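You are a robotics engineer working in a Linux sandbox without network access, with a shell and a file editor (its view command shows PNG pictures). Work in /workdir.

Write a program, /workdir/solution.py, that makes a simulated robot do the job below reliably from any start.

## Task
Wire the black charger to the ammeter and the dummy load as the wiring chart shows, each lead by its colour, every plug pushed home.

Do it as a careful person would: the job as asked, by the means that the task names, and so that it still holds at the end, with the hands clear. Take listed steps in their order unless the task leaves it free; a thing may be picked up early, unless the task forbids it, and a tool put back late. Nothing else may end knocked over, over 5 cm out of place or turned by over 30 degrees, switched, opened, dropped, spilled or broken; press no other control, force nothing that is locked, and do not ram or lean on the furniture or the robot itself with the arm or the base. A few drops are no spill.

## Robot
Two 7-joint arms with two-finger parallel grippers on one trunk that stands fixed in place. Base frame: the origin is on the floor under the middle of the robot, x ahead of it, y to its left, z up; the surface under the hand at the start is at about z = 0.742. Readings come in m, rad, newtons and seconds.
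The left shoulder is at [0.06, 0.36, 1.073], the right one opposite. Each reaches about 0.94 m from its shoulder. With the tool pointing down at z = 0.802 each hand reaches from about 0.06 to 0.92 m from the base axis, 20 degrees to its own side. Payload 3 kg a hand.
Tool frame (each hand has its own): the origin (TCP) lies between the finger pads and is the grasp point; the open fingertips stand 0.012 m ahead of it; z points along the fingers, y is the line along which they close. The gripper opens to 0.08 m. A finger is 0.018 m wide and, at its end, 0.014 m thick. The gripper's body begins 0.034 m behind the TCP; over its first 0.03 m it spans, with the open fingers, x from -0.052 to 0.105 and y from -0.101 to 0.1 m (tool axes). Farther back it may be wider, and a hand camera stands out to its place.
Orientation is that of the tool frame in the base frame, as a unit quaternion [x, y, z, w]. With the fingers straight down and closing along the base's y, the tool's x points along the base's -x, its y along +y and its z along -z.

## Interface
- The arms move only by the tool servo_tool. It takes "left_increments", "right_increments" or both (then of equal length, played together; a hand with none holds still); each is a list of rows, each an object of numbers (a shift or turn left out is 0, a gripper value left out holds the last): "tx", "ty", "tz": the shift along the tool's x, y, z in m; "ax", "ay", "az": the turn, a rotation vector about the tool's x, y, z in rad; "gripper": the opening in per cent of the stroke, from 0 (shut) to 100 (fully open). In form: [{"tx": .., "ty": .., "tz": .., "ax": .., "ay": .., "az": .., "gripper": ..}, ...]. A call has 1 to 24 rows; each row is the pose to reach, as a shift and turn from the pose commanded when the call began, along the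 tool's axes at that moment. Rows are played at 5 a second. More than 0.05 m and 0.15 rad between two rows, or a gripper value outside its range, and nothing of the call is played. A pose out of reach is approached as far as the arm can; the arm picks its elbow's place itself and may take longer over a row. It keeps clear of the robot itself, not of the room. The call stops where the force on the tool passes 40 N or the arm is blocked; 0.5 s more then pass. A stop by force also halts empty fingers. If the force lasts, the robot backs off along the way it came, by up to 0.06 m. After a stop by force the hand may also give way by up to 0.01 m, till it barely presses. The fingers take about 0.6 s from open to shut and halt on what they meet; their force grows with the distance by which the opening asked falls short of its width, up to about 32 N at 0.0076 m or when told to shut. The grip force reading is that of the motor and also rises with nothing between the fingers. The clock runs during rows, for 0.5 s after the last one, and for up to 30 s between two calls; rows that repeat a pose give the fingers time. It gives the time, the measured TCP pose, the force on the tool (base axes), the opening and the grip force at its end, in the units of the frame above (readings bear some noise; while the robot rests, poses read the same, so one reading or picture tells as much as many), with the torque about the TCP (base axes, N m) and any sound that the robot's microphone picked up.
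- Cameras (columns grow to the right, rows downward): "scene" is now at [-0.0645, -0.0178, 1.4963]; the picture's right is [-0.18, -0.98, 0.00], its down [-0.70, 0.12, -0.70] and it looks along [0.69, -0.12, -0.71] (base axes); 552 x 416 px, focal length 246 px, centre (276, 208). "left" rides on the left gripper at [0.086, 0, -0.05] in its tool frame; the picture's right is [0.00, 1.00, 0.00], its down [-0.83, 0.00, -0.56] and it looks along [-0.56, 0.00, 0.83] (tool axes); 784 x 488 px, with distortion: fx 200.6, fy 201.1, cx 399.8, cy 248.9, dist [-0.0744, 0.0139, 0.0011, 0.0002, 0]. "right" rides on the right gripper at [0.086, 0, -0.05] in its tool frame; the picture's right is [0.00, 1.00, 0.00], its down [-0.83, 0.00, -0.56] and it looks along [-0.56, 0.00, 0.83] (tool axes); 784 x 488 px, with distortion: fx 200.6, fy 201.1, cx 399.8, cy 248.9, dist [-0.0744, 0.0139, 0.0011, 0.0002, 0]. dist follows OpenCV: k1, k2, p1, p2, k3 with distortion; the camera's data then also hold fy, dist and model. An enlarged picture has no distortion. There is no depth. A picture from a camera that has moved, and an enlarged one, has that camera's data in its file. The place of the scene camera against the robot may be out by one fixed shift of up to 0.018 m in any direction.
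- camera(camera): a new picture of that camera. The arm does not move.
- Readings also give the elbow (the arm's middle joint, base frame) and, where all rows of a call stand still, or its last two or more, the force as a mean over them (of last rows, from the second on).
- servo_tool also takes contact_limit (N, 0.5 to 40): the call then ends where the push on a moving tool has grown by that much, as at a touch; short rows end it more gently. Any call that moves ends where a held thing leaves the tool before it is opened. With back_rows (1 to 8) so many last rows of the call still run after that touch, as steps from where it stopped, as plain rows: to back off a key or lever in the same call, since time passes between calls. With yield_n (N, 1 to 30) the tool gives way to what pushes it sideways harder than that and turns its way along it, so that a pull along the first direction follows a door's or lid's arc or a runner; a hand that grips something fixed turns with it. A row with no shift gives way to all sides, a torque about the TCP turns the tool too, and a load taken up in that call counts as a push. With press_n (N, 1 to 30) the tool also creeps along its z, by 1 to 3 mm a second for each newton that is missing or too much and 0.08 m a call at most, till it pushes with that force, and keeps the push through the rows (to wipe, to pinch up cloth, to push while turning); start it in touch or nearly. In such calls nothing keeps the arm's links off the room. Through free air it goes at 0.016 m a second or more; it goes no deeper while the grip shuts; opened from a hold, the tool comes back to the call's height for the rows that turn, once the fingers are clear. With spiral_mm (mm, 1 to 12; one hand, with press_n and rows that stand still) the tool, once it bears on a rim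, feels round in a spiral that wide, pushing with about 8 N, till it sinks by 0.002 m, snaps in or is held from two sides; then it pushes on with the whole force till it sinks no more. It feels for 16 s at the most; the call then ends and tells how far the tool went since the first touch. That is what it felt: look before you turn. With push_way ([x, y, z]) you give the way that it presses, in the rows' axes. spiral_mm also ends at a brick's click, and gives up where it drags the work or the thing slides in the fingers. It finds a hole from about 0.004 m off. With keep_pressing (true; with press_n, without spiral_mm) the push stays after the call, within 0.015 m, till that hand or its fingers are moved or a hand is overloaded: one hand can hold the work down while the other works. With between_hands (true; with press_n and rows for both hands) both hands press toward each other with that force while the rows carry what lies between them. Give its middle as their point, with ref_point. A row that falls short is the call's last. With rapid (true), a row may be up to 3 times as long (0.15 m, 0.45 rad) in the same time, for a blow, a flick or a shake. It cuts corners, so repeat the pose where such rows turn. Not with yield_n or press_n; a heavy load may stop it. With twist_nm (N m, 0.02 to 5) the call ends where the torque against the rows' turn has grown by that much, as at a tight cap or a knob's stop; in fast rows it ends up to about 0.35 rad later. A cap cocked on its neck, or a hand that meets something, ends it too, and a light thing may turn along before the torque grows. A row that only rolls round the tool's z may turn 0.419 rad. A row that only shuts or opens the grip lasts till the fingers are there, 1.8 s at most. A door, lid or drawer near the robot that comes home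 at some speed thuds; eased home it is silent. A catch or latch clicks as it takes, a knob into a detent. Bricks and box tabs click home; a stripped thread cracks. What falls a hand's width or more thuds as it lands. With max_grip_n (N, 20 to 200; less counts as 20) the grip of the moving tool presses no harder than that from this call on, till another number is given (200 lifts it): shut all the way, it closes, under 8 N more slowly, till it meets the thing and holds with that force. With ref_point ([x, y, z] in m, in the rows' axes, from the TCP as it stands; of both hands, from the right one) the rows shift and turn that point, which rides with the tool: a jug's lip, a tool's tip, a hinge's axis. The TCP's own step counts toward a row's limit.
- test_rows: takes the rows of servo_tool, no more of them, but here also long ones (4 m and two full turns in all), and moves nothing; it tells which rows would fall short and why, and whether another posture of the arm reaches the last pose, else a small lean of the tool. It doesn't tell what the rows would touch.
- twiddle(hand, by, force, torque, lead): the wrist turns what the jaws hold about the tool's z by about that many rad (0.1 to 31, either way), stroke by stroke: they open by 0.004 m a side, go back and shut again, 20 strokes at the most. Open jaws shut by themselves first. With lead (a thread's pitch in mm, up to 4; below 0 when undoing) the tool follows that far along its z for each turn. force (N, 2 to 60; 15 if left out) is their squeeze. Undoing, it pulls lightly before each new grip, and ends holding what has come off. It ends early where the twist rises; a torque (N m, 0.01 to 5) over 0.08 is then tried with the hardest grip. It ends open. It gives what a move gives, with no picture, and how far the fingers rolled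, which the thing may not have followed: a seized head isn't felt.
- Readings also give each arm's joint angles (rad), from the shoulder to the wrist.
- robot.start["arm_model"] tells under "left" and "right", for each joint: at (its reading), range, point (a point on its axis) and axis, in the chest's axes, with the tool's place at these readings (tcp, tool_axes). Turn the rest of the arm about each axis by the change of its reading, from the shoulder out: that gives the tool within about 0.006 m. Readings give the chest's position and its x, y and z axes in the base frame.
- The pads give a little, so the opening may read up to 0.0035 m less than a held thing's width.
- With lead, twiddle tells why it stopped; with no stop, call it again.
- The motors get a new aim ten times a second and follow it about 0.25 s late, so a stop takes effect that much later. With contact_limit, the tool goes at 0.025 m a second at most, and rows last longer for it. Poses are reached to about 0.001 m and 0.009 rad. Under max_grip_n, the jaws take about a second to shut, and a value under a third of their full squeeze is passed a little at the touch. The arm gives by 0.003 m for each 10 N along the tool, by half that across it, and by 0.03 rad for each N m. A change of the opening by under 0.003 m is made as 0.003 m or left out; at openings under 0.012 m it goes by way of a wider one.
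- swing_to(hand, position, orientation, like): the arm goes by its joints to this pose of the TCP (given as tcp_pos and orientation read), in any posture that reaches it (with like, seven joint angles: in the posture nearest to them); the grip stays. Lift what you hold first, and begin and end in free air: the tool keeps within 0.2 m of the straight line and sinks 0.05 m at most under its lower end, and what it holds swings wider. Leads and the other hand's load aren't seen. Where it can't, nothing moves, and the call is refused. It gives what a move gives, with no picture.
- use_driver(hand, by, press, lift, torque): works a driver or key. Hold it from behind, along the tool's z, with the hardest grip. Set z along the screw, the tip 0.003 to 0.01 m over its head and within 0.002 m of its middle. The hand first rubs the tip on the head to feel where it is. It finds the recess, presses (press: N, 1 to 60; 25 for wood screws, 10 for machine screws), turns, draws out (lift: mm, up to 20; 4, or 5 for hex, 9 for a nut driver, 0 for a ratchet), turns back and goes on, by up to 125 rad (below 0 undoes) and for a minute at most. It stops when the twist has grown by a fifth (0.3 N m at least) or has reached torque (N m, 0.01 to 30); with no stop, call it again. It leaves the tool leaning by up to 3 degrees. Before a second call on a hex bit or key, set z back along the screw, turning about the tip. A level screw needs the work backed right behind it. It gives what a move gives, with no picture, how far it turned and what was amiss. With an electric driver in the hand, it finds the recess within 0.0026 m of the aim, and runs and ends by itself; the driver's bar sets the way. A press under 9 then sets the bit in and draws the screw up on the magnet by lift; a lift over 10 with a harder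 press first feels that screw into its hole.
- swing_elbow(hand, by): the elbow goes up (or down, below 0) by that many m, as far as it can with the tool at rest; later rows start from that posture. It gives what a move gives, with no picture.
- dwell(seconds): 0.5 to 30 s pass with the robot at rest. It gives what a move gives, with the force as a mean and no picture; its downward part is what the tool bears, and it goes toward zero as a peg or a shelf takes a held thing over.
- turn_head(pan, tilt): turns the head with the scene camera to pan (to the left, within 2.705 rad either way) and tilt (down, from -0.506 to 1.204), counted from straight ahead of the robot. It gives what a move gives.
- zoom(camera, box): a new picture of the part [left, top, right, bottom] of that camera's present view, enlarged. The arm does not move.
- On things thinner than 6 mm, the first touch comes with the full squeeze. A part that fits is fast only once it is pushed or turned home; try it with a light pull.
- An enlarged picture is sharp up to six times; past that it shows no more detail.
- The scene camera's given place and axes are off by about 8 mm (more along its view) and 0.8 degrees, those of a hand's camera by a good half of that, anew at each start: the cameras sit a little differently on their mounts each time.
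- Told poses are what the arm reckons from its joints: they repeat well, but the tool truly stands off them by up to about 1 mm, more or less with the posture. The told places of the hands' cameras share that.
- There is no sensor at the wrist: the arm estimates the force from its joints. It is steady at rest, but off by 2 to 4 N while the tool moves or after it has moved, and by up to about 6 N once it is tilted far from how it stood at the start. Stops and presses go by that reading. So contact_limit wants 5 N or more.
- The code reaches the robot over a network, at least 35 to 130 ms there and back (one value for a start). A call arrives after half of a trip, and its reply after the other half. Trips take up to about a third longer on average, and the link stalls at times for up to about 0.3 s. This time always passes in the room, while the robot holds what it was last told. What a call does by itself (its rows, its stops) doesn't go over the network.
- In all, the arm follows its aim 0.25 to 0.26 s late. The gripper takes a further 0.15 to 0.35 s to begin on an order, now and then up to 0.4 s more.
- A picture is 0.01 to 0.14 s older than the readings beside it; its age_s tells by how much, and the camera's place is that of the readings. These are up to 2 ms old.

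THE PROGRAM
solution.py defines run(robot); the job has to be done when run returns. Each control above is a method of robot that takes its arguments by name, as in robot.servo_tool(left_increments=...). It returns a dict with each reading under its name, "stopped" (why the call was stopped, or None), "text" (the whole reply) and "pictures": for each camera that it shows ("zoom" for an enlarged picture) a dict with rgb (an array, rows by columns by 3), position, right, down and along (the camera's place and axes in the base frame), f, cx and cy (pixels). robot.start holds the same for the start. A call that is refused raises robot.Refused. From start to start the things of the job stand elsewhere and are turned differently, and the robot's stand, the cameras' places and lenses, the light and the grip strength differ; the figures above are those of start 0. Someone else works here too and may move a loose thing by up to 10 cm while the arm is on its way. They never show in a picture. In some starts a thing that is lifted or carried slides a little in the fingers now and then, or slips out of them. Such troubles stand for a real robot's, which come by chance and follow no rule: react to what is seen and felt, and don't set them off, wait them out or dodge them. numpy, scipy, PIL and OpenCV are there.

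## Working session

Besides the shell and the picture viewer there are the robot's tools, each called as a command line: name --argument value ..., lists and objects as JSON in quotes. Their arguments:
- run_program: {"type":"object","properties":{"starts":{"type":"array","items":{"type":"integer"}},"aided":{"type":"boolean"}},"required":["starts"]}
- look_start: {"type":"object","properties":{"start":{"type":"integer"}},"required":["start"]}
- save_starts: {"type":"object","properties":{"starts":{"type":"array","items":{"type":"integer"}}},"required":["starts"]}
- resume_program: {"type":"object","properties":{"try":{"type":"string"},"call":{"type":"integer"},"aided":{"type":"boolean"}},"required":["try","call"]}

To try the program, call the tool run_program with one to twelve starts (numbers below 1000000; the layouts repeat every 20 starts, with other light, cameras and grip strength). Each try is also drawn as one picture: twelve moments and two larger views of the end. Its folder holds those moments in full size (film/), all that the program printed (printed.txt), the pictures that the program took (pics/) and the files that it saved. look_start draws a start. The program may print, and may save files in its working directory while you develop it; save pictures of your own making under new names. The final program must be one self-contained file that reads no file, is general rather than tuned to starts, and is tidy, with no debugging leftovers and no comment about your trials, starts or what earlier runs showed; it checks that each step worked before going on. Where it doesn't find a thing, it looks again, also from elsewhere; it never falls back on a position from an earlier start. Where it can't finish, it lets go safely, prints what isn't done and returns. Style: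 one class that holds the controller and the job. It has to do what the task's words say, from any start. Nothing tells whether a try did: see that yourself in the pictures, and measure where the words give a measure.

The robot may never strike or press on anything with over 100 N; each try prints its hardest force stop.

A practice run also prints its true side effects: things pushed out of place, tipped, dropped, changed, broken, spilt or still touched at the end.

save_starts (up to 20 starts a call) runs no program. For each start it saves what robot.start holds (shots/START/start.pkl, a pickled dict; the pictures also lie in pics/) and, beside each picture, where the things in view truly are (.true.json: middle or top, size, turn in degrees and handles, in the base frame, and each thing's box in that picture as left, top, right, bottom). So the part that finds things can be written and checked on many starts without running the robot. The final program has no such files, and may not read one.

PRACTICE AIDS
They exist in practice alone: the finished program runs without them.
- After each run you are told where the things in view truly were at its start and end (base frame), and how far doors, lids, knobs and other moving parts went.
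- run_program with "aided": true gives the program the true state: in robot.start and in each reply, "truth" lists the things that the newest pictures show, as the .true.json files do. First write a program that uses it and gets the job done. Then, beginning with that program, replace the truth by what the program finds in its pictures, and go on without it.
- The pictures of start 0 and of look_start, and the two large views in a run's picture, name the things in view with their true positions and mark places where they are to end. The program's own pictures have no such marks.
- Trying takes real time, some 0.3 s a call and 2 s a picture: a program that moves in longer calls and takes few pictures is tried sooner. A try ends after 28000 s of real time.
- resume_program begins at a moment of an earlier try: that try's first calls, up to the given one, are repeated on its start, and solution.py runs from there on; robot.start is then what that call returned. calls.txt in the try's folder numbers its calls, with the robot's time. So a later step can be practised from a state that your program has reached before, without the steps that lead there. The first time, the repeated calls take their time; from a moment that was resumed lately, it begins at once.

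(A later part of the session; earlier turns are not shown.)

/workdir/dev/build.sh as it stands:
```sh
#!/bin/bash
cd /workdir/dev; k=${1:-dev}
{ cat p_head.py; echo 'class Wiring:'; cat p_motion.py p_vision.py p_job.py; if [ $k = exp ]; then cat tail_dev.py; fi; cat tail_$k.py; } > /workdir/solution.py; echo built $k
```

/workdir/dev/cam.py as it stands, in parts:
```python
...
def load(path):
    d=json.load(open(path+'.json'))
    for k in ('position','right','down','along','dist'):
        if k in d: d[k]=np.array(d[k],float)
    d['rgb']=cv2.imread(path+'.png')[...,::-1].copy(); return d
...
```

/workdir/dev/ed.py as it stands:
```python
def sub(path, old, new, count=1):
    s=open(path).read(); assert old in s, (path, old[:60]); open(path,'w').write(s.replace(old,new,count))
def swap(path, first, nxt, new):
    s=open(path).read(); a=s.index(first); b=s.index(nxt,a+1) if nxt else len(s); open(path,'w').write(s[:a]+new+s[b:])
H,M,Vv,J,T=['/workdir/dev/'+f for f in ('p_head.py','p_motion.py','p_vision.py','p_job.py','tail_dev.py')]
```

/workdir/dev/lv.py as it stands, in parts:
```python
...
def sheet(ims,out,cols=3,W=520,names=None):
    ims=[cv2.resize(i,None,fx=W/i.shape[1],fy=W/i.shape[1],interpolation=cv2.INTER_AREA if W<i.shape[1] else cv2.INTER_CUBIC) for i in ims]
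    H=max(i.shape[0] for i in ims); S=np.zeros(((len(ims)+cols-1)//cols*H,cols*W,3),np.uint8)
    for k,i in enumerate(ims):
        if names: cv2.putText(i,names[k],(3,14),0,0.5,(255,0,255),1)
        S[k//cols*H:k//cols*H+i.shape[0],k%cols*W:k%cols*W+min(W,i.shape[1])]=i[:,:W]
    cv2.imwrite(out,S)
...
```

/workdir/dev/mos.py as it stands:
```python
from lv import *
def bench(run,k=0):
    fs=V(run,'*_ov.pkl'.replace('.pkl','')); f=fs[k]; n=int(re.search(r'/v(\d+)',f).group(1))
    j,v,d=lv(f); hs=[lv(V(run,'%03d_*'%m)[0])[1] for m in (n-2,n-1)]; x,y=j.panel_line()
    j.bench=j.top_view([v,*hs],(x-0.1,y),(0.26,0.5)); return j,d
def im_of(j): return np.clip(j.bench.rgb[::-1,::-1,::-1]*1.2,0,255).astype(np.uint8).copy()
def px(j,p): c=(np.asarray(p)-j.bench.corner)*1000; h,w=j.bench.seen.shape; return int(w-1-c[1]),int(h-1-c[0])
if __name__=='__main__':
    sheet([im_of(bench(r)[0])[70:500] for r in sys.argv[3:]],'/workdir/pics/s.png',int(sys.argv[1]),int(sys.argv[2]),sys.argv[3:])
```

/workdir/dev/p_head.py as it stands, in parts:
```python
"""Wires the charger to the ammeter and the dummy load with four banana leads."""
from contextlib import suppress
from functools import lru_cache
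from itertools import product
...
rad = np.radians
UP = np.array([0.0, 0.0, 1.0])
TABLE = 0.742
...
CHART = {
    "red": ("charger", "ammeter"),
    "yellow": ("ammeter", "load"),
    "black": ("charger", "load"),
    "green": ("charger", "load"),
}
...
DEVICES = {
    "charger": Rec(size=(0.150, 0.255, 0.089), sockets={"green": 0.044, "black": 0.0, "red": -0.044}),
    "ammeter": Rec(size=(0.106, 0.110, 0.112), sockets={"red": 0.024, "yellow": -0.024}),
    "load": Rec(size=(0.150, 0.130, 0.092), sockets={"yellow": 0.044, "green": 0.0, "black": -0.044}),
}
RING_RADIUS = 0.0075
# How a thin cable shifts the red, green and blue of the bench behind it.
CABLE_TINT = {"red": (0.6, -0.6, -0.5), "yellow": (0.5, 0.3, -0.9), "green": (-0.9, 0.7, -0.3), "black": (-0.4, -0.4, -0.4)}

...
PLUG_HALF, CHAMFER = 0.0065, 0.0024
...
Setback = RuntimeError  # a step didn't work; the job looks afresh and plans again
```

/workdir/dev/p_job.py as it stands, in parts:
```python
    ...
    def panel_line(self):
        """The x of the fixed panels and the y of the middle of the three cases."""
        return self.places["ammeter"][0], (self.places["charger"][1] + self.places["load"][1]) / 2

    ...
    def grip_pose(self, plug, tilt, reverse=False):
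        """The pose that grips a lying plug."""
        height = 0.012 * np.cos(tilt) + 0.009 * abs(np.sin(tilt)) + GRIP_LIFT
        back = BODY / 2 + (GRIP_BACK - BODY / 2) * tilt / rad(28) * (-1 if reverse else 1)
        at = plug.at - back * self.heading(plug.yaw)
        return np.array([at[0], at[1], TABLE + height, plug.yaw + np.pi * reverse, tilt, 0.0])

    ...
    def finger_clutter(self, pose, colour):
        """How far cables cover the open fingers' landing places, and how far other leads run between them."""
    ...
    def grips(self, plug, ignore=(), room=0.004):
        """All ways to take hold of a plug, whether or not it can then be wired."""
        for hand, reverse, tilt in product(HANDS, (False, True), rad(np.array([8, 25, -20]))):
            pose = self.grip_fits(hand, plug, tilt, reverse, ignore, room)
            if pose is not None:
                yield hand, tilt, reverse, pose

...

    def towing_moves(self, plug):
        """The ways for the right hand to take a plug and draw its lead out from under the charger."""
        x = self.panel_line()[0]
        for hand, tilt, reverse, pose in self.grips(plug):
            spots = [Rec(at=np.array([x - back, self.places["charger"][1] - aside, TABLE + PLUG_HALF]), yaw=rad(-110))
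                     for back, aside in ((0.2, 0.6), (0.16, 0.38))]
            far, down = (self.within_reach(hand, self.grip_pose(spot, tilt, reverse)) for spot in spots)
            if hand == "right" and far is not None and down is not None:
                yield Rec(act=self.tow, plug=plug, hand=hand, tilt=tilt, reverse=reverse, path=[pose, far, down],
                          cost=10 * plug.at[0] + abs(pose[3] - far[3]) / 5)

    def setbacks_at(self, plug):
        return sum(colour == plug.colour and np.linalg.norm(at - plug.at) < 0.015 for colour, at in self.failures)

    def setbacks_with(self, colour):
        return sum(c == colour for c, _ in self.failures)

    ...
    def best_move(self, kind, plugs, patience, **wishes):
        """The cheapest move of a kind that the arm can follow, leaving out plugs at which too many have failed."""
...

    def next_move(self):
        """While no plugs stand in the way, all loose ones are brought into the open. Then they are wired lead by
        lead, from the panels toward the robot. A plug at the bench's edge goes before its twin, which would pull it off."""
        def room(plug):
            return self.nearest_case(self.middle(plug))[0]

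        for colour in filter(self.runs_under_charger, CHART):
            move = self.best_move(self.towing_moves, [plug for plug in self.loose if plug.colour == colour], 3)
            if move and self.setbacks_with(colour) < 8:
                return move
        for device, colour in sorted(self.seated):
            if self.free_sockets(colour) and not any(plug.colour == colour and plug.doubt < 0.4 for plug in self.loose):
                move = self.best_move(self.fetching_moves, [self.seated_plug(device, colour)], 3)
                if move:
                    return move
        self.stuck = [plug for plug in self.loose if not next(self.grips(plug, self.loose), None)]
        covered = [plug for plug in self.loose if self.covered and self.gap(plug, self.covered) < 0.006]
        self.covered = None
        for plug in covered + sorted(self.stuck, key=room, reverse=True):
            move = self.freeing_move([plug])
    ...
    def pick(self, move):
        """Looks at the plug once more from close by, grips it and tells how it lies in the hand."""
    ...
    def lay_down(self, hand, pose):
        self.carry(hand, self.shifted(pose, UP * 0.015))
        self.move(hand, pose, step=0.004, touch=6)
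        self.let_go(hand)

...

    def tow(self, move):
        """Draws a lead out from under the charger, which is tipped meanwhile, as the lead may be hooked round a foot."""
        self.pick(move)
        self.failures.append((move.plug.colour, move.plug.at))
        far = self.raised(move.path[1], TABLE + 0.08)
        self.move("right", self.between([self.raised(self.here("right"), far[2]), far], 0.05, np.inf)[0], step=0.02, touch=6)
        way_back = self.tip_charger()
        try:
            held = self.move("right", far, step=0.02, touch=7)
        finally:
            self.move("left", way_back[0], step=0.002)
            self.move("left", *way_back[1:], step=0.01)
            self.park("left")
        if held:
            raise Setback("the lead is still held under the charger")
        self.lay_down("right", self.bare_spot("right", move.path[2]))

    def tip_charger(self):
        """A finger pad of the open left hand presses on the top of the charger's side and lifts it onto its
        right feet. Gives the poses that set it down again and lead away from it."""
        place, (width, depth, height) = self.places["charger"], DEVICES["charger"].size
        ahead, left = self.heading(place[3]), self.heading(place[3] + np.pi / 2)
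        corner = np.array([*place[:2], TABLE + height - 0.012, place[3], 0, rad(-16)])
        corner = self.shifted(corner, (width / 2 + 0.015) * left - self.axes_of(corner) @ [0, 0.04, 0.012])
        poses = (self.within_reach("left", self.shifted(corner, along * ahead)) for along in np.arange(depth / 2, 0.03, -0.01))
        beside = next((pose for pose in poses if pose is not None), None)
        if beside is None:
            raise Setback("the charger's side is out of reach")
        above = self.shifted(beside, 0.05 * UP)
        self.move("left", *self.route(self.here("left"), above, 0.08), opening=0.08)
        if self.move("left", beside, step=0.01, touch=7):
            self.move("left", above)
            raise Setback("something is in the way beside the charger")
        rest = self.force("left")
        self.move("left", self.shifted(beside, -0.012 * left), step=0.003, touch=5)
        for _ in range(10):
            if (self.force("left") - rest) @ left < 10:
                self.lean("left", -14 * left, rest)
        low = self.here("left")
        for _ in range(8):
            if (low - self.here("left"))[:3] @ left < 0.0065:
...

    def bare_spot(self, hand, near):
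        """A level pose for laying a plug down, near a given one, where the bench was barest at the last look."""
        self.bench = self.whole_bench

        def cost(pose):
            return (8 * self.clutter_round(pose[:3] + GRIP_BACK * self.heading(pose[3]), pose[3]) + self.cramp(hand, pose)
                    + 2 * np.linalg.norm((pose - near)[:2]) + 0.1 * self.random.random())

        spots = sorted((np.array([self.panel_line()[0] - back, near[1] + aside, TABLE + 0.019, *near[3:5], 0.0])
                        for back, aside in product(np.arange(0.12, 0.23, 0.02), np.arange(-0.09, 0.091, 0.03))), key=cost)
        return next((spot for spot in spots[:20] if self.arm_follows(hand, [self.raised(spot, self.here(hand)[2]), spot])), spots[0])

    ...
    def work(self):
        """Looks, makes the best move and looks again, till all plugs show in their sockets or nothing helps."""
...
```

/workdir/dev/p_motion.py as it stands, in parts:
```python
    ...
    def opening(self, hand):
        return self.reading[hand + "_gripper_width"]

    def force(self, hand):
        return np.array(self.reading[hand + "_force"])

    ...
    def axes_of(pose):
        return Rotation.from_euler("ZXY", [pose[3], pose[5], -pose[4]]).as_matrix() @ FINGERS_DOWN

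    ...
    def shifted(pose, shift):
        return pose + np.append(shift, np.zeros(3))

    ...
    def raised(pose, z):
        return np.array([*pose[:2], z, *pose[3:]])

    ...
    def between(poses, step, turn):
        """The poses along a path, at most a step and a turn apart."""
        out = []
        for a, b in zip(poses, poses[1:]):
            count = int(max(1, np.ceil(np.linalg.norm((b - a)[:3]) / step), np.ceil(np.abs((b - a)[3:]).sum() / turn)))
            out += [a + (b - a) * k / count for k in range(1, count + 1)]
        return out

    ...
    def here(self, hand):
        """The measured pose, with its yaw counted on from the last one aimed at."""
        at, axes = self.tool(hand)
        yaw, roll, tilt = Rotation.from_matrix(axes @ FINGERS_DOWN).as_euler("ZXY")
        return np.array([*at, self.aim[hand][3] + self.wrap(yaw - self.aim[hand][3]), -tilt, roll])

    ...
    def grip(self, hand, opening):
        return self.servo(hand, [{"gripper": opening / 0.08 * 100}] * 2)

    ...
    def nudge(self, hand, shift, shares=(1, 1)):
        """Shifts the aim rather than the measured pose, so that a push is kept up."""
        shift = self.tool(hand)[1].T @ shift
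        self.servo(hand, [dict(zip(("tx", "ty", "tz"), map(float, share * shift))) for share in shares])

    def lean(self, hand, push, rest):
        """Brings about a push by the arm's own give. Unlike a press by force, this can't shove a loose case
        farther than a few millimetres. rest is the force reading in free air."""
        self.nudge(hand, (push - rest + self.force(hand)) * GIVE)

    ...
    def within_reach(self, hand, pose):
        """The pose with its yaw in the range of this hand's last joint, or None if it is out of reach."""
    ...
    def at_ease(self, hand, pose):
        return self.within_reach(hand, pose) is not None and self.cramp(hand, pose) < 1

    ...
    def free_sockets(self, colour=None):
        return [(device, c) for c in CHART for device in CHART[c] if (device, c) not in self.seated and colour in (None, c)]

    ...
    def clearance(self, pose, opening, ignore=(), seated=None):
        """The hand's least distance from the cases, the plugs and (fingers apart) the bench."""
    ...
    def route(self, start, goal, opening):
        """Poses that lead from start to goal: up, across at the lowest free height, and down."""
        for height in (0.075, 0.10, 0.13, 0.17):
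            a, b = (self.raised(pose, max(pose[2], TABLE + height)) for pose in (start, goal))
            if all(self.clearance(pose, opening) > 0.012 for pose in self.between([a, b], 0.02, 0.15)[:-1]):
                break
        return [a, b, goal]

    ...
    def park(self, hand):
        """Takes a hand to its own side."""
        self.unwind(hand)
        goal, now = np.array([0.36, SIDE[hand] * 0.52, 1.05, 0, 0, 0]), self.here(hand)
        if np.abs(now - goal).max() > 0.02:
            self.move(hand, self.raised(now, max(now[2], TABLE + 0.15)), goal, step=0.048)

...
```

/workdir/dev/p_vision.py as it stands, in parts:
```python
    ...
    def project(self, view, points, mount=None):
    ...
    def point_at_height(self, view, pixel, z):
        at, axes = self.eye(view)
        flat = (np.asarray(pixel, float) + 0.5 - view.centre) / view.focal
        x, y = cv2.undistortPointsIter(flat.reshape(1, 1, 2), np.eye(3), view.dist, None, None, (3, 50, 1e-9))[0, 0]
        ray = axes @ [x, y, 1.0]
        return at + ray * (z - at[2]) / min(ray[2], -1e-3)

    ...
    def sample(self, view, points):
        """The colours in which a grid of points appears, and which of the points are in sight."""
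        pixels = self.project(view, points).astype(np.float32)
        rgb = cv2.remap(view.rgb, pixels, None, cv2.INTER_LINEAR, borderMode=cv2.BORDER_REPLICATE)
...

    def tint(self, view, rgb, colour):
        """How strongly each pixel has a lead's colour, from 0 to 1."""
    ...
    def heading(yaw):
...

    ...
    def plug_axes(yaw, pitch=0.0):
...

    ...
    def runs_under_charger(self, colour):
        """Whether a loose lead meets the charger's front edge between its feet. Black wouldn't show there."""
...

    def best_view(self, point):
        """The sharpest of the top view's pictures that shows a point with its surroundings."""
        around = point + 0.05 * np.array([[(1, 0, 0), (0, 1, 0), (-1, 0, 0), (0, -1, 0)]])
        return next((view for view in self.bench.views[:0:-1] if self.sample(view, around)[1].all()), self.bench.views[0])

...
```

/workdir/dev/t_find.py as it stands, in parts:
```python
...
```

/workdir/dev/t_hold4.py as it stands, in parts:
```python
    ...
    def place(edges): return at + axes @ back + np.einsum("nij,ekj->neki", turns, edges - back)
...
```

```bash
cd /workdir; cat > dev/t_drv.py <<'E'
from mos import *
import os, json
ims=[];names=[]
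for n in range(20):
    rs=[os.path.basename(r) for r in sorted(glob.glob(f'/workdir/runs/*_start{n}')) if glob.glob(r+'/v0*_dev.pkl') and glob.glob(r+'/v0*_ov.pkl') and int(os.path.basename(r)[:3])>=15]
    j,d=bench(rs[-1],0)
    t=[t for t in d['truth'] if 'spinner' in t['name']]
    x,y=j.panel_line()
    print(n,rs[-1],[(np.round(np.array(q['centre'])-[x,y,0],3),q['yaw'],q.get('size')) for q in t])
    ims.append(im_of(j)[120:500,0:330]); names.append(rs[-1])
sheet(ims,'/workdir/pics/s.png',7,260,names)
E
cd dev; python3 t_drv.py
```

```text
0 015_start0 []
1 031_start1 []
2 016_start2 []
3 015_start3 []
4 015_start4 []
5 016_start5 []
6 015_start6 []
7 017_start7 []
8 031_start8 []
9 031_start9 []
10 017_start10 []
11 017_start11 []
12 017_start12 []
13 027_start13 []
14 027_start14 []
15 018_start15 []
16 027_start16 []
17 016_start17 []
18 027_start18 []
19 018_start19 []
```

View /workdir/pics/s.png

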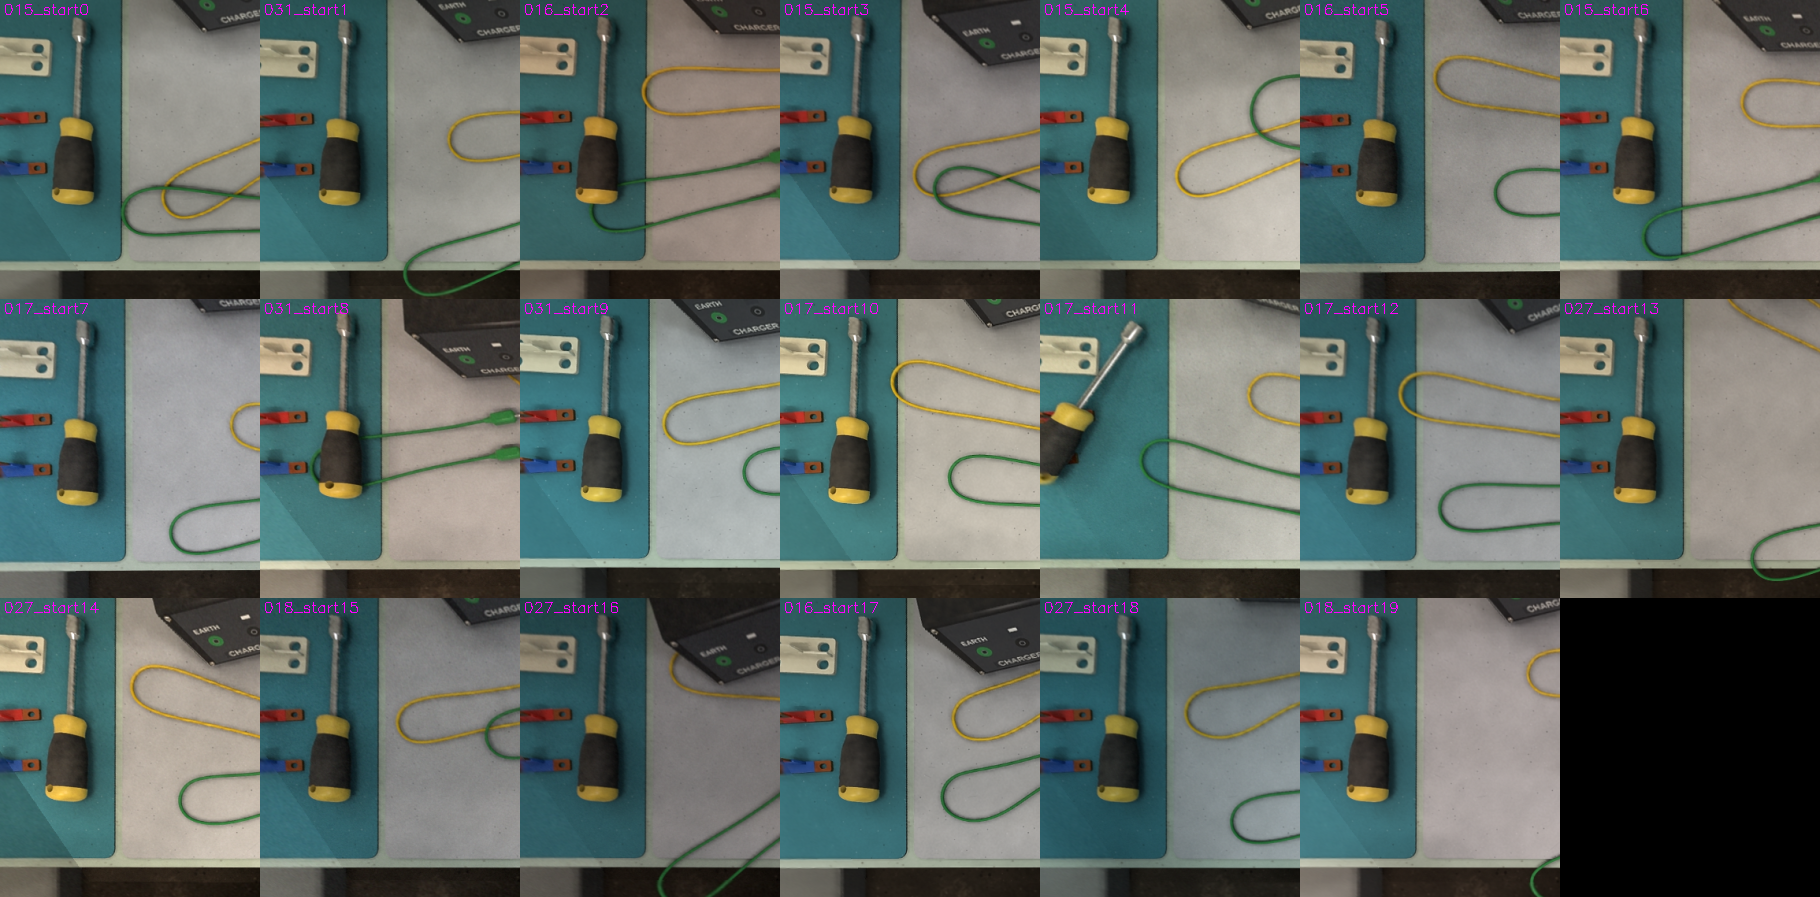

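```bash
cd /workdir; python3 - <<'E'
import json,glob,pickle,numpy as np
for n in (2,8,11):
    for f in glob.glob(f'shots/{n}/pics/*scene*.true.json'):
        d=json.load(open(f)); d=d if isinstance(d,list) else d.get('things',d)
        print(n,[t for t in d if 'spinner' in t['name'] or ('green' in t['name'] and 'plug' in t['name']) or 'ammeter' == t['name']])
for f in sorted(glob.glob('runs/017_start11/v0[01]*.pkl')):
    d=pickle.load(open(f,'rb')); print(f[-16:],[(t['centre'],t['yaw']) for t in d['truth'] if 'spinner' in t['name']])
E
ls runs/*start11 -d; ls runs/017_start11/film
```

```text
2 [{'name': 'green banana plug', 'centre': [0.451, 0.177, 0.748], 'size': [0.013, 0.013, 0.056], 'yaw': -79.0, 'tilt': 90, 'foot_top_z': [0.742, 0.755], 'box': [241, 229, 254, 233]}, {'name': 'green banana plug', 'centre': [0.496, 0.187, 0.748], 'size': [0.013, 0.013, 0.056], 'yaw': -77.0, 'tilt': 90, 'foot_top_z': [0.742, 0.755], 'box': [241, 221, 254, 225]}]
8 [{'name': 'green banana plug', 'centre': [0.498, 0.247, 0.748], 'size': [0.013, 0.013, 0.056], 'yaw': -88.0, 'tilt': 90, 'foot_top_z': [0.742, 0.755], 'box': [217, 223, 233, 228]}, {'name': 'green banana plug', 'centre': [0.544, 0.254, 0.748], 'size': [0.013, 0.013, 0.056], 'yaw': -84.0, 'tilt': 90, 'foot_top_z': [0.742, 0.755], 'box': [218, 213, 233, 218]}, {'name': 'nut spinner', 'centre': [0.556, 0.452, 0.758], 'size': [0.229, 0.034, 0.03], 'yaw': 1.0, 'tilt': 21, 'foot_top_z': [0.736, 0.779], 'handles': [[0.488, 0.451, 0.758]], 'box': [160, 188, 186, 235]}]
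11 [{'name': 'green banana plug', 'centre': [0.411, 0.055, 0.748], 'size': [0.013, 0.013, 0.056], 'yaw': -101.0, 'tilt': 90, 'foot_top_z': [0.742, 0.755], 'box': [232, 252, 247, 257]}, {'name': 'green banana plug', 'centre': [0.456, 0.045, 0.748], 'size': [0.013, 0.013, 0.056], 'yaw': -102.0, 'tilt': 90, 'foot_top_z': [0.742, 0.755], 'box': [234, 242, 248, 246]}, {'name': 'nut spinner', 'centre': [0.558, 0.356, 0.756], 'size': [0.229, 0.034, 0.03], 'yaw': -33.0, 'tilt': 101, 'foot_top_z': [0.728, 0.783], 'handles': [[0.501, 0.393, 0.76]], 'box': [139, 214, 182, 258]}]
t11/v001_dev.pkl []
11/v002_devZ.pkl []
t11/v003_cal.pkl []
t11/v004_cal.pkl []
t11/v005_cal.pkl []
t11/v006_cal.pkl []
t11/v007_cal.pkl []
t11/v008_cal.pkl []
t11/v009_cal.pkl []
t11/v010_cal.pkl []
t11/v011_cal.pkl []
t11/v012_cal.pkl []
t11/v013_ovZ.pkl []
t11/v014_ovZ.pkl []
t11/v015_ovZ.pkl []
rt11/v016_ov.pkl []
t11/v017_ovZ.pkl []
t11/v018_ovZ.pkl []
t11/v019_ovZ.pkl []
runs/011_start11
runs/017_start11
00_0s.png
01_25s.png
02_52s.png
03_83s.png
04_117s.png
05_150s.png
06_190s.png
07_249s.png
08_312s.png
09_417s.png
10_520s.png
11_622s.png
```

```bash
cd /workdir/dev; cp p_*.py bak/; python3 - <<'E'
from ed import *
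sub(H,'''RING_RADIUS = 0.0075
''','''RING_RADIUS = 0.0075
HANDLE_LENGTH, HANDLE_RADIUS = 0.095, 0.016  # of the nut spinner that lies beside the work
''')
sub(Vv,'''    def best_view(self, point):''','''    def find_handle(self):
        """The middle and yaw of the nut spinner's handle, which is black between two yellow ends, or None."""
        thick = cv2.erode((self.bench.shown["yellow"] > 0.3).astype(np.uint8), cv2.getStructuringElement(cv2.MORPH_ELLIPSE, (11, 11)))
        view, ends = self.bench.views[0], []
        for col, row in cv2.connectedComponentsWithStats(thick)[3][1:]:
            pixel = self.project(view, self.bench.corner + np.array([row, col, 0]) * 0.001)
            ends.append(self.point_at_height(view, pixel, TABLE + 1.3 * HANDLE_RADIUS))
        for a, b in product(ends, ends):
            if a[0] < b[0] and 0.7 < np.linalg.norm(b - a) / HANDLE_LENGTH < 1:
                if self.sample(view, np.linspace(a, b, 11)[None, 3:8])[0].max() < 0.7 * self.mat_light[view.hand]:
                    return Rec(at=np.append((a + b)[:2] / 2, TABLE + HANDLE_RADIUS), yaw=np.arctan2(*(b - a)[1::-1]))
        return None

    def runs_under_handle(self, colour, handle):
        """Whether a loose lead shows right up to the side of a handle that faces the work."""
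        if handle is None or colour == "black" or len(self.free_sockets(colour)) < 2:
            return False
        along, aside = np.meshgrid(np.arange(-0.55, 0.55, 0.01) * HANDLE_LENGTH, -HANDLE_RADIUS - np.arange(0.004, 0.009, 0.001))
        grid = handle.at + np.stack([along, aside, 0 * along + 0.002 - HANDLE_RADIUS], -1) @ self.plug_axes(handle.yaw).T
        view = self.best_view(handle.at)
        rgb, seen = self.sample(view, grid)
        return ((self.tint(view, rgb, colour) > 0.3) & seen).sum(1).min() >= 2

    def best_view(self, point):''')
E
./build.sh dev; cat > t_drv.py <<'E'
from mos import *
import os, json
ims=[];names=[]
for n in range(20):
    rs=[os.path.basename(r) for r in sorted(glob.glob(f'/workdir/runs/*_start{n}')) if glob.glob(r+'/v0*_dev.pkl') and glob.glob(r+'/v0*_ov.pkl') and int(os.path.basename(r)[:3])>=13]
    T=[t for f in glob.glob(f'/workdir/shots/{n}/pics/*.true.json') for t in json.load(open(f)) if 'spinner' in t['name']]
    for r in rs:
        try: j,d=bench(r,0)
        except Exception as e: continue
        h=j.find_handle()
        print(r, None if h is None else (((h.at-T[0]['handles'][0])*1000).round() if T else h.at, round(np.degrees(h.yaw)-(T[0]['yaw'] if T else 0))), [c for c in CHART if j.runs_under_handle(c,h)])
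E
python3 t_drv.py
```

```text
built devTraceback (most recent call last):
  File "/workdir/dev/t_drv.py", line 6, in <module>
    T=[t for f in glob.glob(f'/workdir/shots/{n}/pics/*.true.json') for t in json.load(open(f)) if 'spinner' in t['name']]
                                                                                                                ~^^^^^^^^
TypeError: string indices must be integers, not 'str'
```

```bash
cd /workdir/dev; sed -i "s/for t in json.load(open(f)) if/for t in json.load(open(f))['things'] if/" t_drv.py; python3 t_drv.py
```

```text
015_start0 (array([0.5842, 0.3061, 0.758 ]), -3) []
031_start1 (array([ 2., -9.,  2.]), -3) []
016_start2 (array([0.4853, 0.4082, 0.758 ]), -4) ['green']
015_start3 (array([ 4., -5.,  2.]), -4) []
015_start4 (array([0.3855, 0.3062, 0.758 ]), -3) []
016_start5 (array([0.431 , 0.3573, 0.758 ]), -3) []
014_start6 (array([ 4., -6.,  2.]), -3) []
015_start6 (array([ 3., -6.,  2.]), -3) []
017_start7 (array([0.5308, 0.4028, 0.758 ]), -3) []
031_start8 (array([ 3., -4.,  0.]), -3) ['green']
014_start9 (array([ 5., -6.,  2.]), -3) []
031_start9 (array([ 5., -5.,  2.]), -3) []
017_start10 (array([ 2., -5.,  2.]), -3) []
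017_start11 (array([  0., -11.,  -2.]), 8) []
017_start12 (array([0.5337, 0.506 , 0.758 ]), -3) []
016_start13 (array([0.4853, 0.4056, 0.758 ]), -3) []
027_start13 (array([0.485 , 0.4042, 0.758 ]), -3) []
018_start14 (array([0.486 , 0.3557, 0.758 ]), -3) []
027_start14 (array([0.4854, 0.3561, 0.758 ]), -3) []
018_start15 (array([ 4., -6.,  2.]), -3) []
018_start16 (array([ 5., -4.,  2.]), -3) []
027_start16 (array([ 5., -5.,  2.]), -3) []
016_start17 (array([ 3., -7.,  2.]), -3) []
018_start18 (array([ 5., -5.,  2.]), -3) []
027_start18 (array([ 5., -5.,  2.]), -3) []
018_start19 (array([ 4., -6.,  2.]), -4) []
```

```bash
cd /workdir/dev; python3 - <<'E'
from ed import *
sub(H,'from contextlib import suppress','from contextlib import contextmanager, suppress')
sub(H,'from functools import lru_cache','from functools import lru_cache, partial')
sub(Vv,'TABLE + 1.3 * HANDLE_RADIUS','TABLE + HANDLE_RADIUS')
sub(Vv,'''return Rec(at=np.append((a + b)[:2] / 2, TABLE + HANDLE_RADIUS), yaw''','''return Rec(at=(a + b) / 2, yaw''')
swap(J,'    def towing_moves(self, plug):','    def setbacks_at','''    def towing_moves(self, plug, lifted, far, down):
        """The ways for the right hand to take a plug, draw it far to the right while something that lies on its
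        lead is lifted, and lay it down again. Both places are counted from the middle of the bench."""
        x, y = self.panel_line()
        spots = [Rec(at=np.array([x - back, y - aside, TABLE + PLUG_HALF]), yaw=rad(-110)) for back, aside in ((0.2, far), (0.16, down))]
        for hand, tilt, reverse, pose in self.grips(plug):
            path = [pose] + [self.within_reach(hand, self.grip_pose(spot, tilt, reverse)) for spot in spots]
            if hand == "right" and all(step is not None for step in path):
                yield Rec(act=self.tow, plug=plug, hand=hand, tilt=tilt, reverse=reverse, path=path, lifted=lifted,
                          cost=10 * plug.at[0] + abs(pose[3] - path[1][3]) / 5 + 3 * self.finger_clutter(pose, plug.colour))

''')
sub(J,'''    def next_move(self):''','''    def releasing_move(self):
        """Draws a lead out from under the nut spinner or the charger, if one lies there."""
        handle = self.find_handle()
        for colour in CHART:
            plugs = [plug for plug in self.loose if plug.colour == colour and self.setbacks_with(colour) < 8]
            move = None
            if self.runs_under_handle(colour, handle):
                move = self.best_move(self.towing_moves, plugs, 3, lifted=partial(self.handle_lifted, handle), far=0.13, down=0.1)
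            if not move and self.runs_under_charger(colour):
                move = self.best_move(self.towing_moves, plugs, 3, lifted=self.charger_tipped, far=0.39, down=0.17)
            if move:
                return move
        return None

    def next_move(self):''')
swap(J,'        for colour in filter(self.runs_under_charger, CHART):','        for device, colour in sorted(self.seated):\n            if self.free_sockets(colour) and not any','''        move = self.releasing_move()
        if move:
            return move
''')
swap(J,'    def tow(self, move):','    def bare_spot','''    def tow(self, move):
        """Draws a lead out from under something, which the other hand lifts meanwhile."""
        self.pick(move)
        self.failures.append((move.plug.colour, move.plug.at))
        far = self.raised(move.path[1], TABLE + 0.08)
        self.move("right", self.between([self.raised(self.here("right"), far[2]), far], 0.05, np.inf)[0], step=0.02, touch=6)
        with move.lifted():
            held = self.move("right", far, step=0.02, touch=7)
        self.park("left")
        if held:
            raise Setback(f"the {move.plug.colour} lead is still held fast")
        self.lay_down("right", self.bare_spot("right", move.path[2]))

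    def come_down(self, hand, pose, opening, what):
        """Brings a hand straight down to a pose, while the other one stays where it is."""
        above = self.shifted(pose, 0.05 * UP)
        self.move(hand, *self.route(self.here(hand), above, opening), opening=opening)
        if self.move(hand, pose, step=0.01, touch=7):
            self.move(hand, above)
            raise Setback(f"something is in the way beside the {what}")
        return above

    @contextmanager
    def handle_lifted(self, handle):
        """The left hand lifts the nut spinner a little by its handle, and then sets it down where it lay."""
        pose = np.array([*(handle.at + 0.01 * self.heading(handle.yaw) + 0.006 * UP), handle.yaw, 0, 0])
        if not self.at_ease("left", pose) or self.clearance(pose, 0.05) < 0.005:
            raise Setback("the nut spinner is out of reach")
        above = self.come_down("left", pose, 0.05, "nut spinner")
        try:
            if self.grip("left", 0) or abs(self.opening("left") - 2 * HANDLE_RADIUS) > 0.01:
                raise Setback("the fingers didn't close on the nut spinner")
            self.move("left", self.shifted(pose, 0.025 * UP), step=0.006)
            yield
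        finally:
            self.move("left", self.shifted(pose, -0.003 * UP), step=0.004, touch=6)
            self.grip("left", 0.05)
            self.move("left", above, step=0.015)

    @contextmanager
    def charger_tipped(self):
        """A finger pad of the open left hand presses on the top of the charger's side and lifts it onto its
        right feet, since a lead may be hooked round a left one. Then it sets the charger down again."""
        place, (width, depth, height) = self.places["charger"], DEVICES["charger"].size
        ahead, left = self.heading(place[3]), self.heading(place[3] + np.pi / 2)
        corner = np.array([*place[:2], TABLE + height - 0.012, place[3], 0, rad(-16)])
        corner = self.shifted(corner, (width / 2 + 0.015) * left - self.axes_of(corner) @ [0, 0.04, 0.012])
        poses = (self.within_reach("left", self.shifted(corner, along * ahead)) for along in np.arange(depth / 2, 0.03, -0.01))
        beside = next((pose for pose in poses if pose is not None), None)
        if beside is None:
            raise Setback("the charger's side is out of reach")
        above = self.come_down("left", beside, 0.08, "charger")
        rest = self.force("left")
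        self.move("left", self.shifted(beside, -0.012 * left), step=0.003, touch=5)
        for _ in range(10):
            if (self.force("left") - rest) @ left < 10:
                self.lean("left", -14 * left, rest)
        low = self.here("left")
        try:
            for _ in range(8):
                if (low - self.here("left"))[:3] @ left < 0.0065:
                    self.nudge("left", 0.0032 * UP - 0.002 * left, (0.35, 0.7, 1, 1))
            yield
        finally:
            self.move("left", low, step=0.002)
            self.move("left", beside, above, step=0.01)

''')
E
./build.sh dev; cat t_plan.py; cat t_shift.py; python3 - <<'E'
from mos import *
for r in ('031_start8','027_start13','027_start16'):
    j,d=bench(r,0); print(r, j.places['charger'][1]-j.panel_line()[1])
E
python3 t_plan.py 031_start8:0 016_start2:0 027_start13:0 027_start16:0
```

```text
built dev
from t_find import *
def show(m): return None if not m else '%s %s %s %s c%.2f %s'%(m.act.__name__,m.plug.colour,m.hand[0],getattr(m,'device',''),m.cost,[np.r_[p[:2].round(3),np.degrees(p[3:]).round()].tolist() for p in m.path])
if __name__=='__main__':
  ims=[]
  for a in sys.argv[1:]:
    r,_,k=a.partition(':'); j,d=old(V(r,'%03d_*'%int(k))[0]) if r<'011' else bench(r,int(k or 0))
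    j.loose=[p for c in CHART if j.free_sockets(c) for p in j.likely_plugs(c)]; j.park=lambda h:None; j.arm_follows=lambda h,p:True
    t=time.time(); m=j.next_move(); print(a,'stuck',[(p.colour[0],round(float(j.nearest_case(j.middle(p))[0]),3)) for p in j.stuck],'obs',[s for s in j.free_sockets() if j.obstructs(s)],show(m),'%.1fs'%(time.time()-t))
from t_plan import *
# t_shift.py run:k:colour ... best shifting move drawn
ims=[];names=[]
for a in sys.argv[1:]:
    r,k,c=a.split(':'); j,d=bench(r,int(k)); j.park=lambda h:None; j.arm_follows=lambda h,p:True
    j.loose=[p for c_ in CHART if j.free_sockets(c_) for p in j.likely_plugs(c_)]; t=time.time()
    if c=='n': m=j.next_move()
    else: m=j.freeing_move([p for p in j.loose if p.colour[0]==c])
    print(a,show(m),'%.1fs'%(time.time()-t)); im=im_of(j)
    if m:
        P=[px(j,p[:3]) for p in m.path]
        for u,v in zip(P,P[1:]): cv2.arrowedLine(im,u,v,(255,0,255) if m.act.__name__=='draw' else (255,255,0),2)
        if m.act.__name__ in('draw','rake') and hasattr(m.plug,'doubt'):
            for q in j.trace_cable(m.plug): cv2.circle(im,px(j,q),2,(255,255,255),-1)
    ims.append(im[90:520,130:870].copy()); names.append(a)
sheet(ims,'/workdir/pics/s.png',3,600,names)
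031_start8 0.1689612061098548
027_start13 0.1703276607150501
027_start16 0.17577825244113374
031_start8:0 stuck [] obs [] tow yellow r  c5.08 [[0.51, 0.14, 52.0, 8.0, 0.0], [0.459, -0.309, 70.0, 8.0, 0.0], [0.499, -0.089, 70.0, 8.0, 0.0]] 0.3s
016_start2:0 stuck [] obs [] tow green r  c4.72 [[0.451, 0.181, 102.0, 8.0, 0.0], [0.459, -0.092, 70.0, 8.0, 0.0], [0.499, -0.062, 70.0, 8.0, 0.0]] 0.2s
027_start13:0 stuck [('y', 0.035), ('y', 0.077), ('b', 0.067), ('b', 0.021)] obs [('charger', 'black'), ('charger', 'green')] rake yellow l  c0.70 [[0.607, 0.105, -0.0, 12.0, 0.0], [0.524, 0.105, -0.0, 12.0, 0.0]] 1.1s
027_start16:0 stuck [('y', 0.055), ('y', 0.086), ('b', 0.068), ('b', 0.03)] obs [] rake yellow l  c0.72 [[0.626, 0.051, 18.0, 12.0, 0.0], [0.562, 0.03, 18.0, 12.0, 0.0]] 1.1s
```

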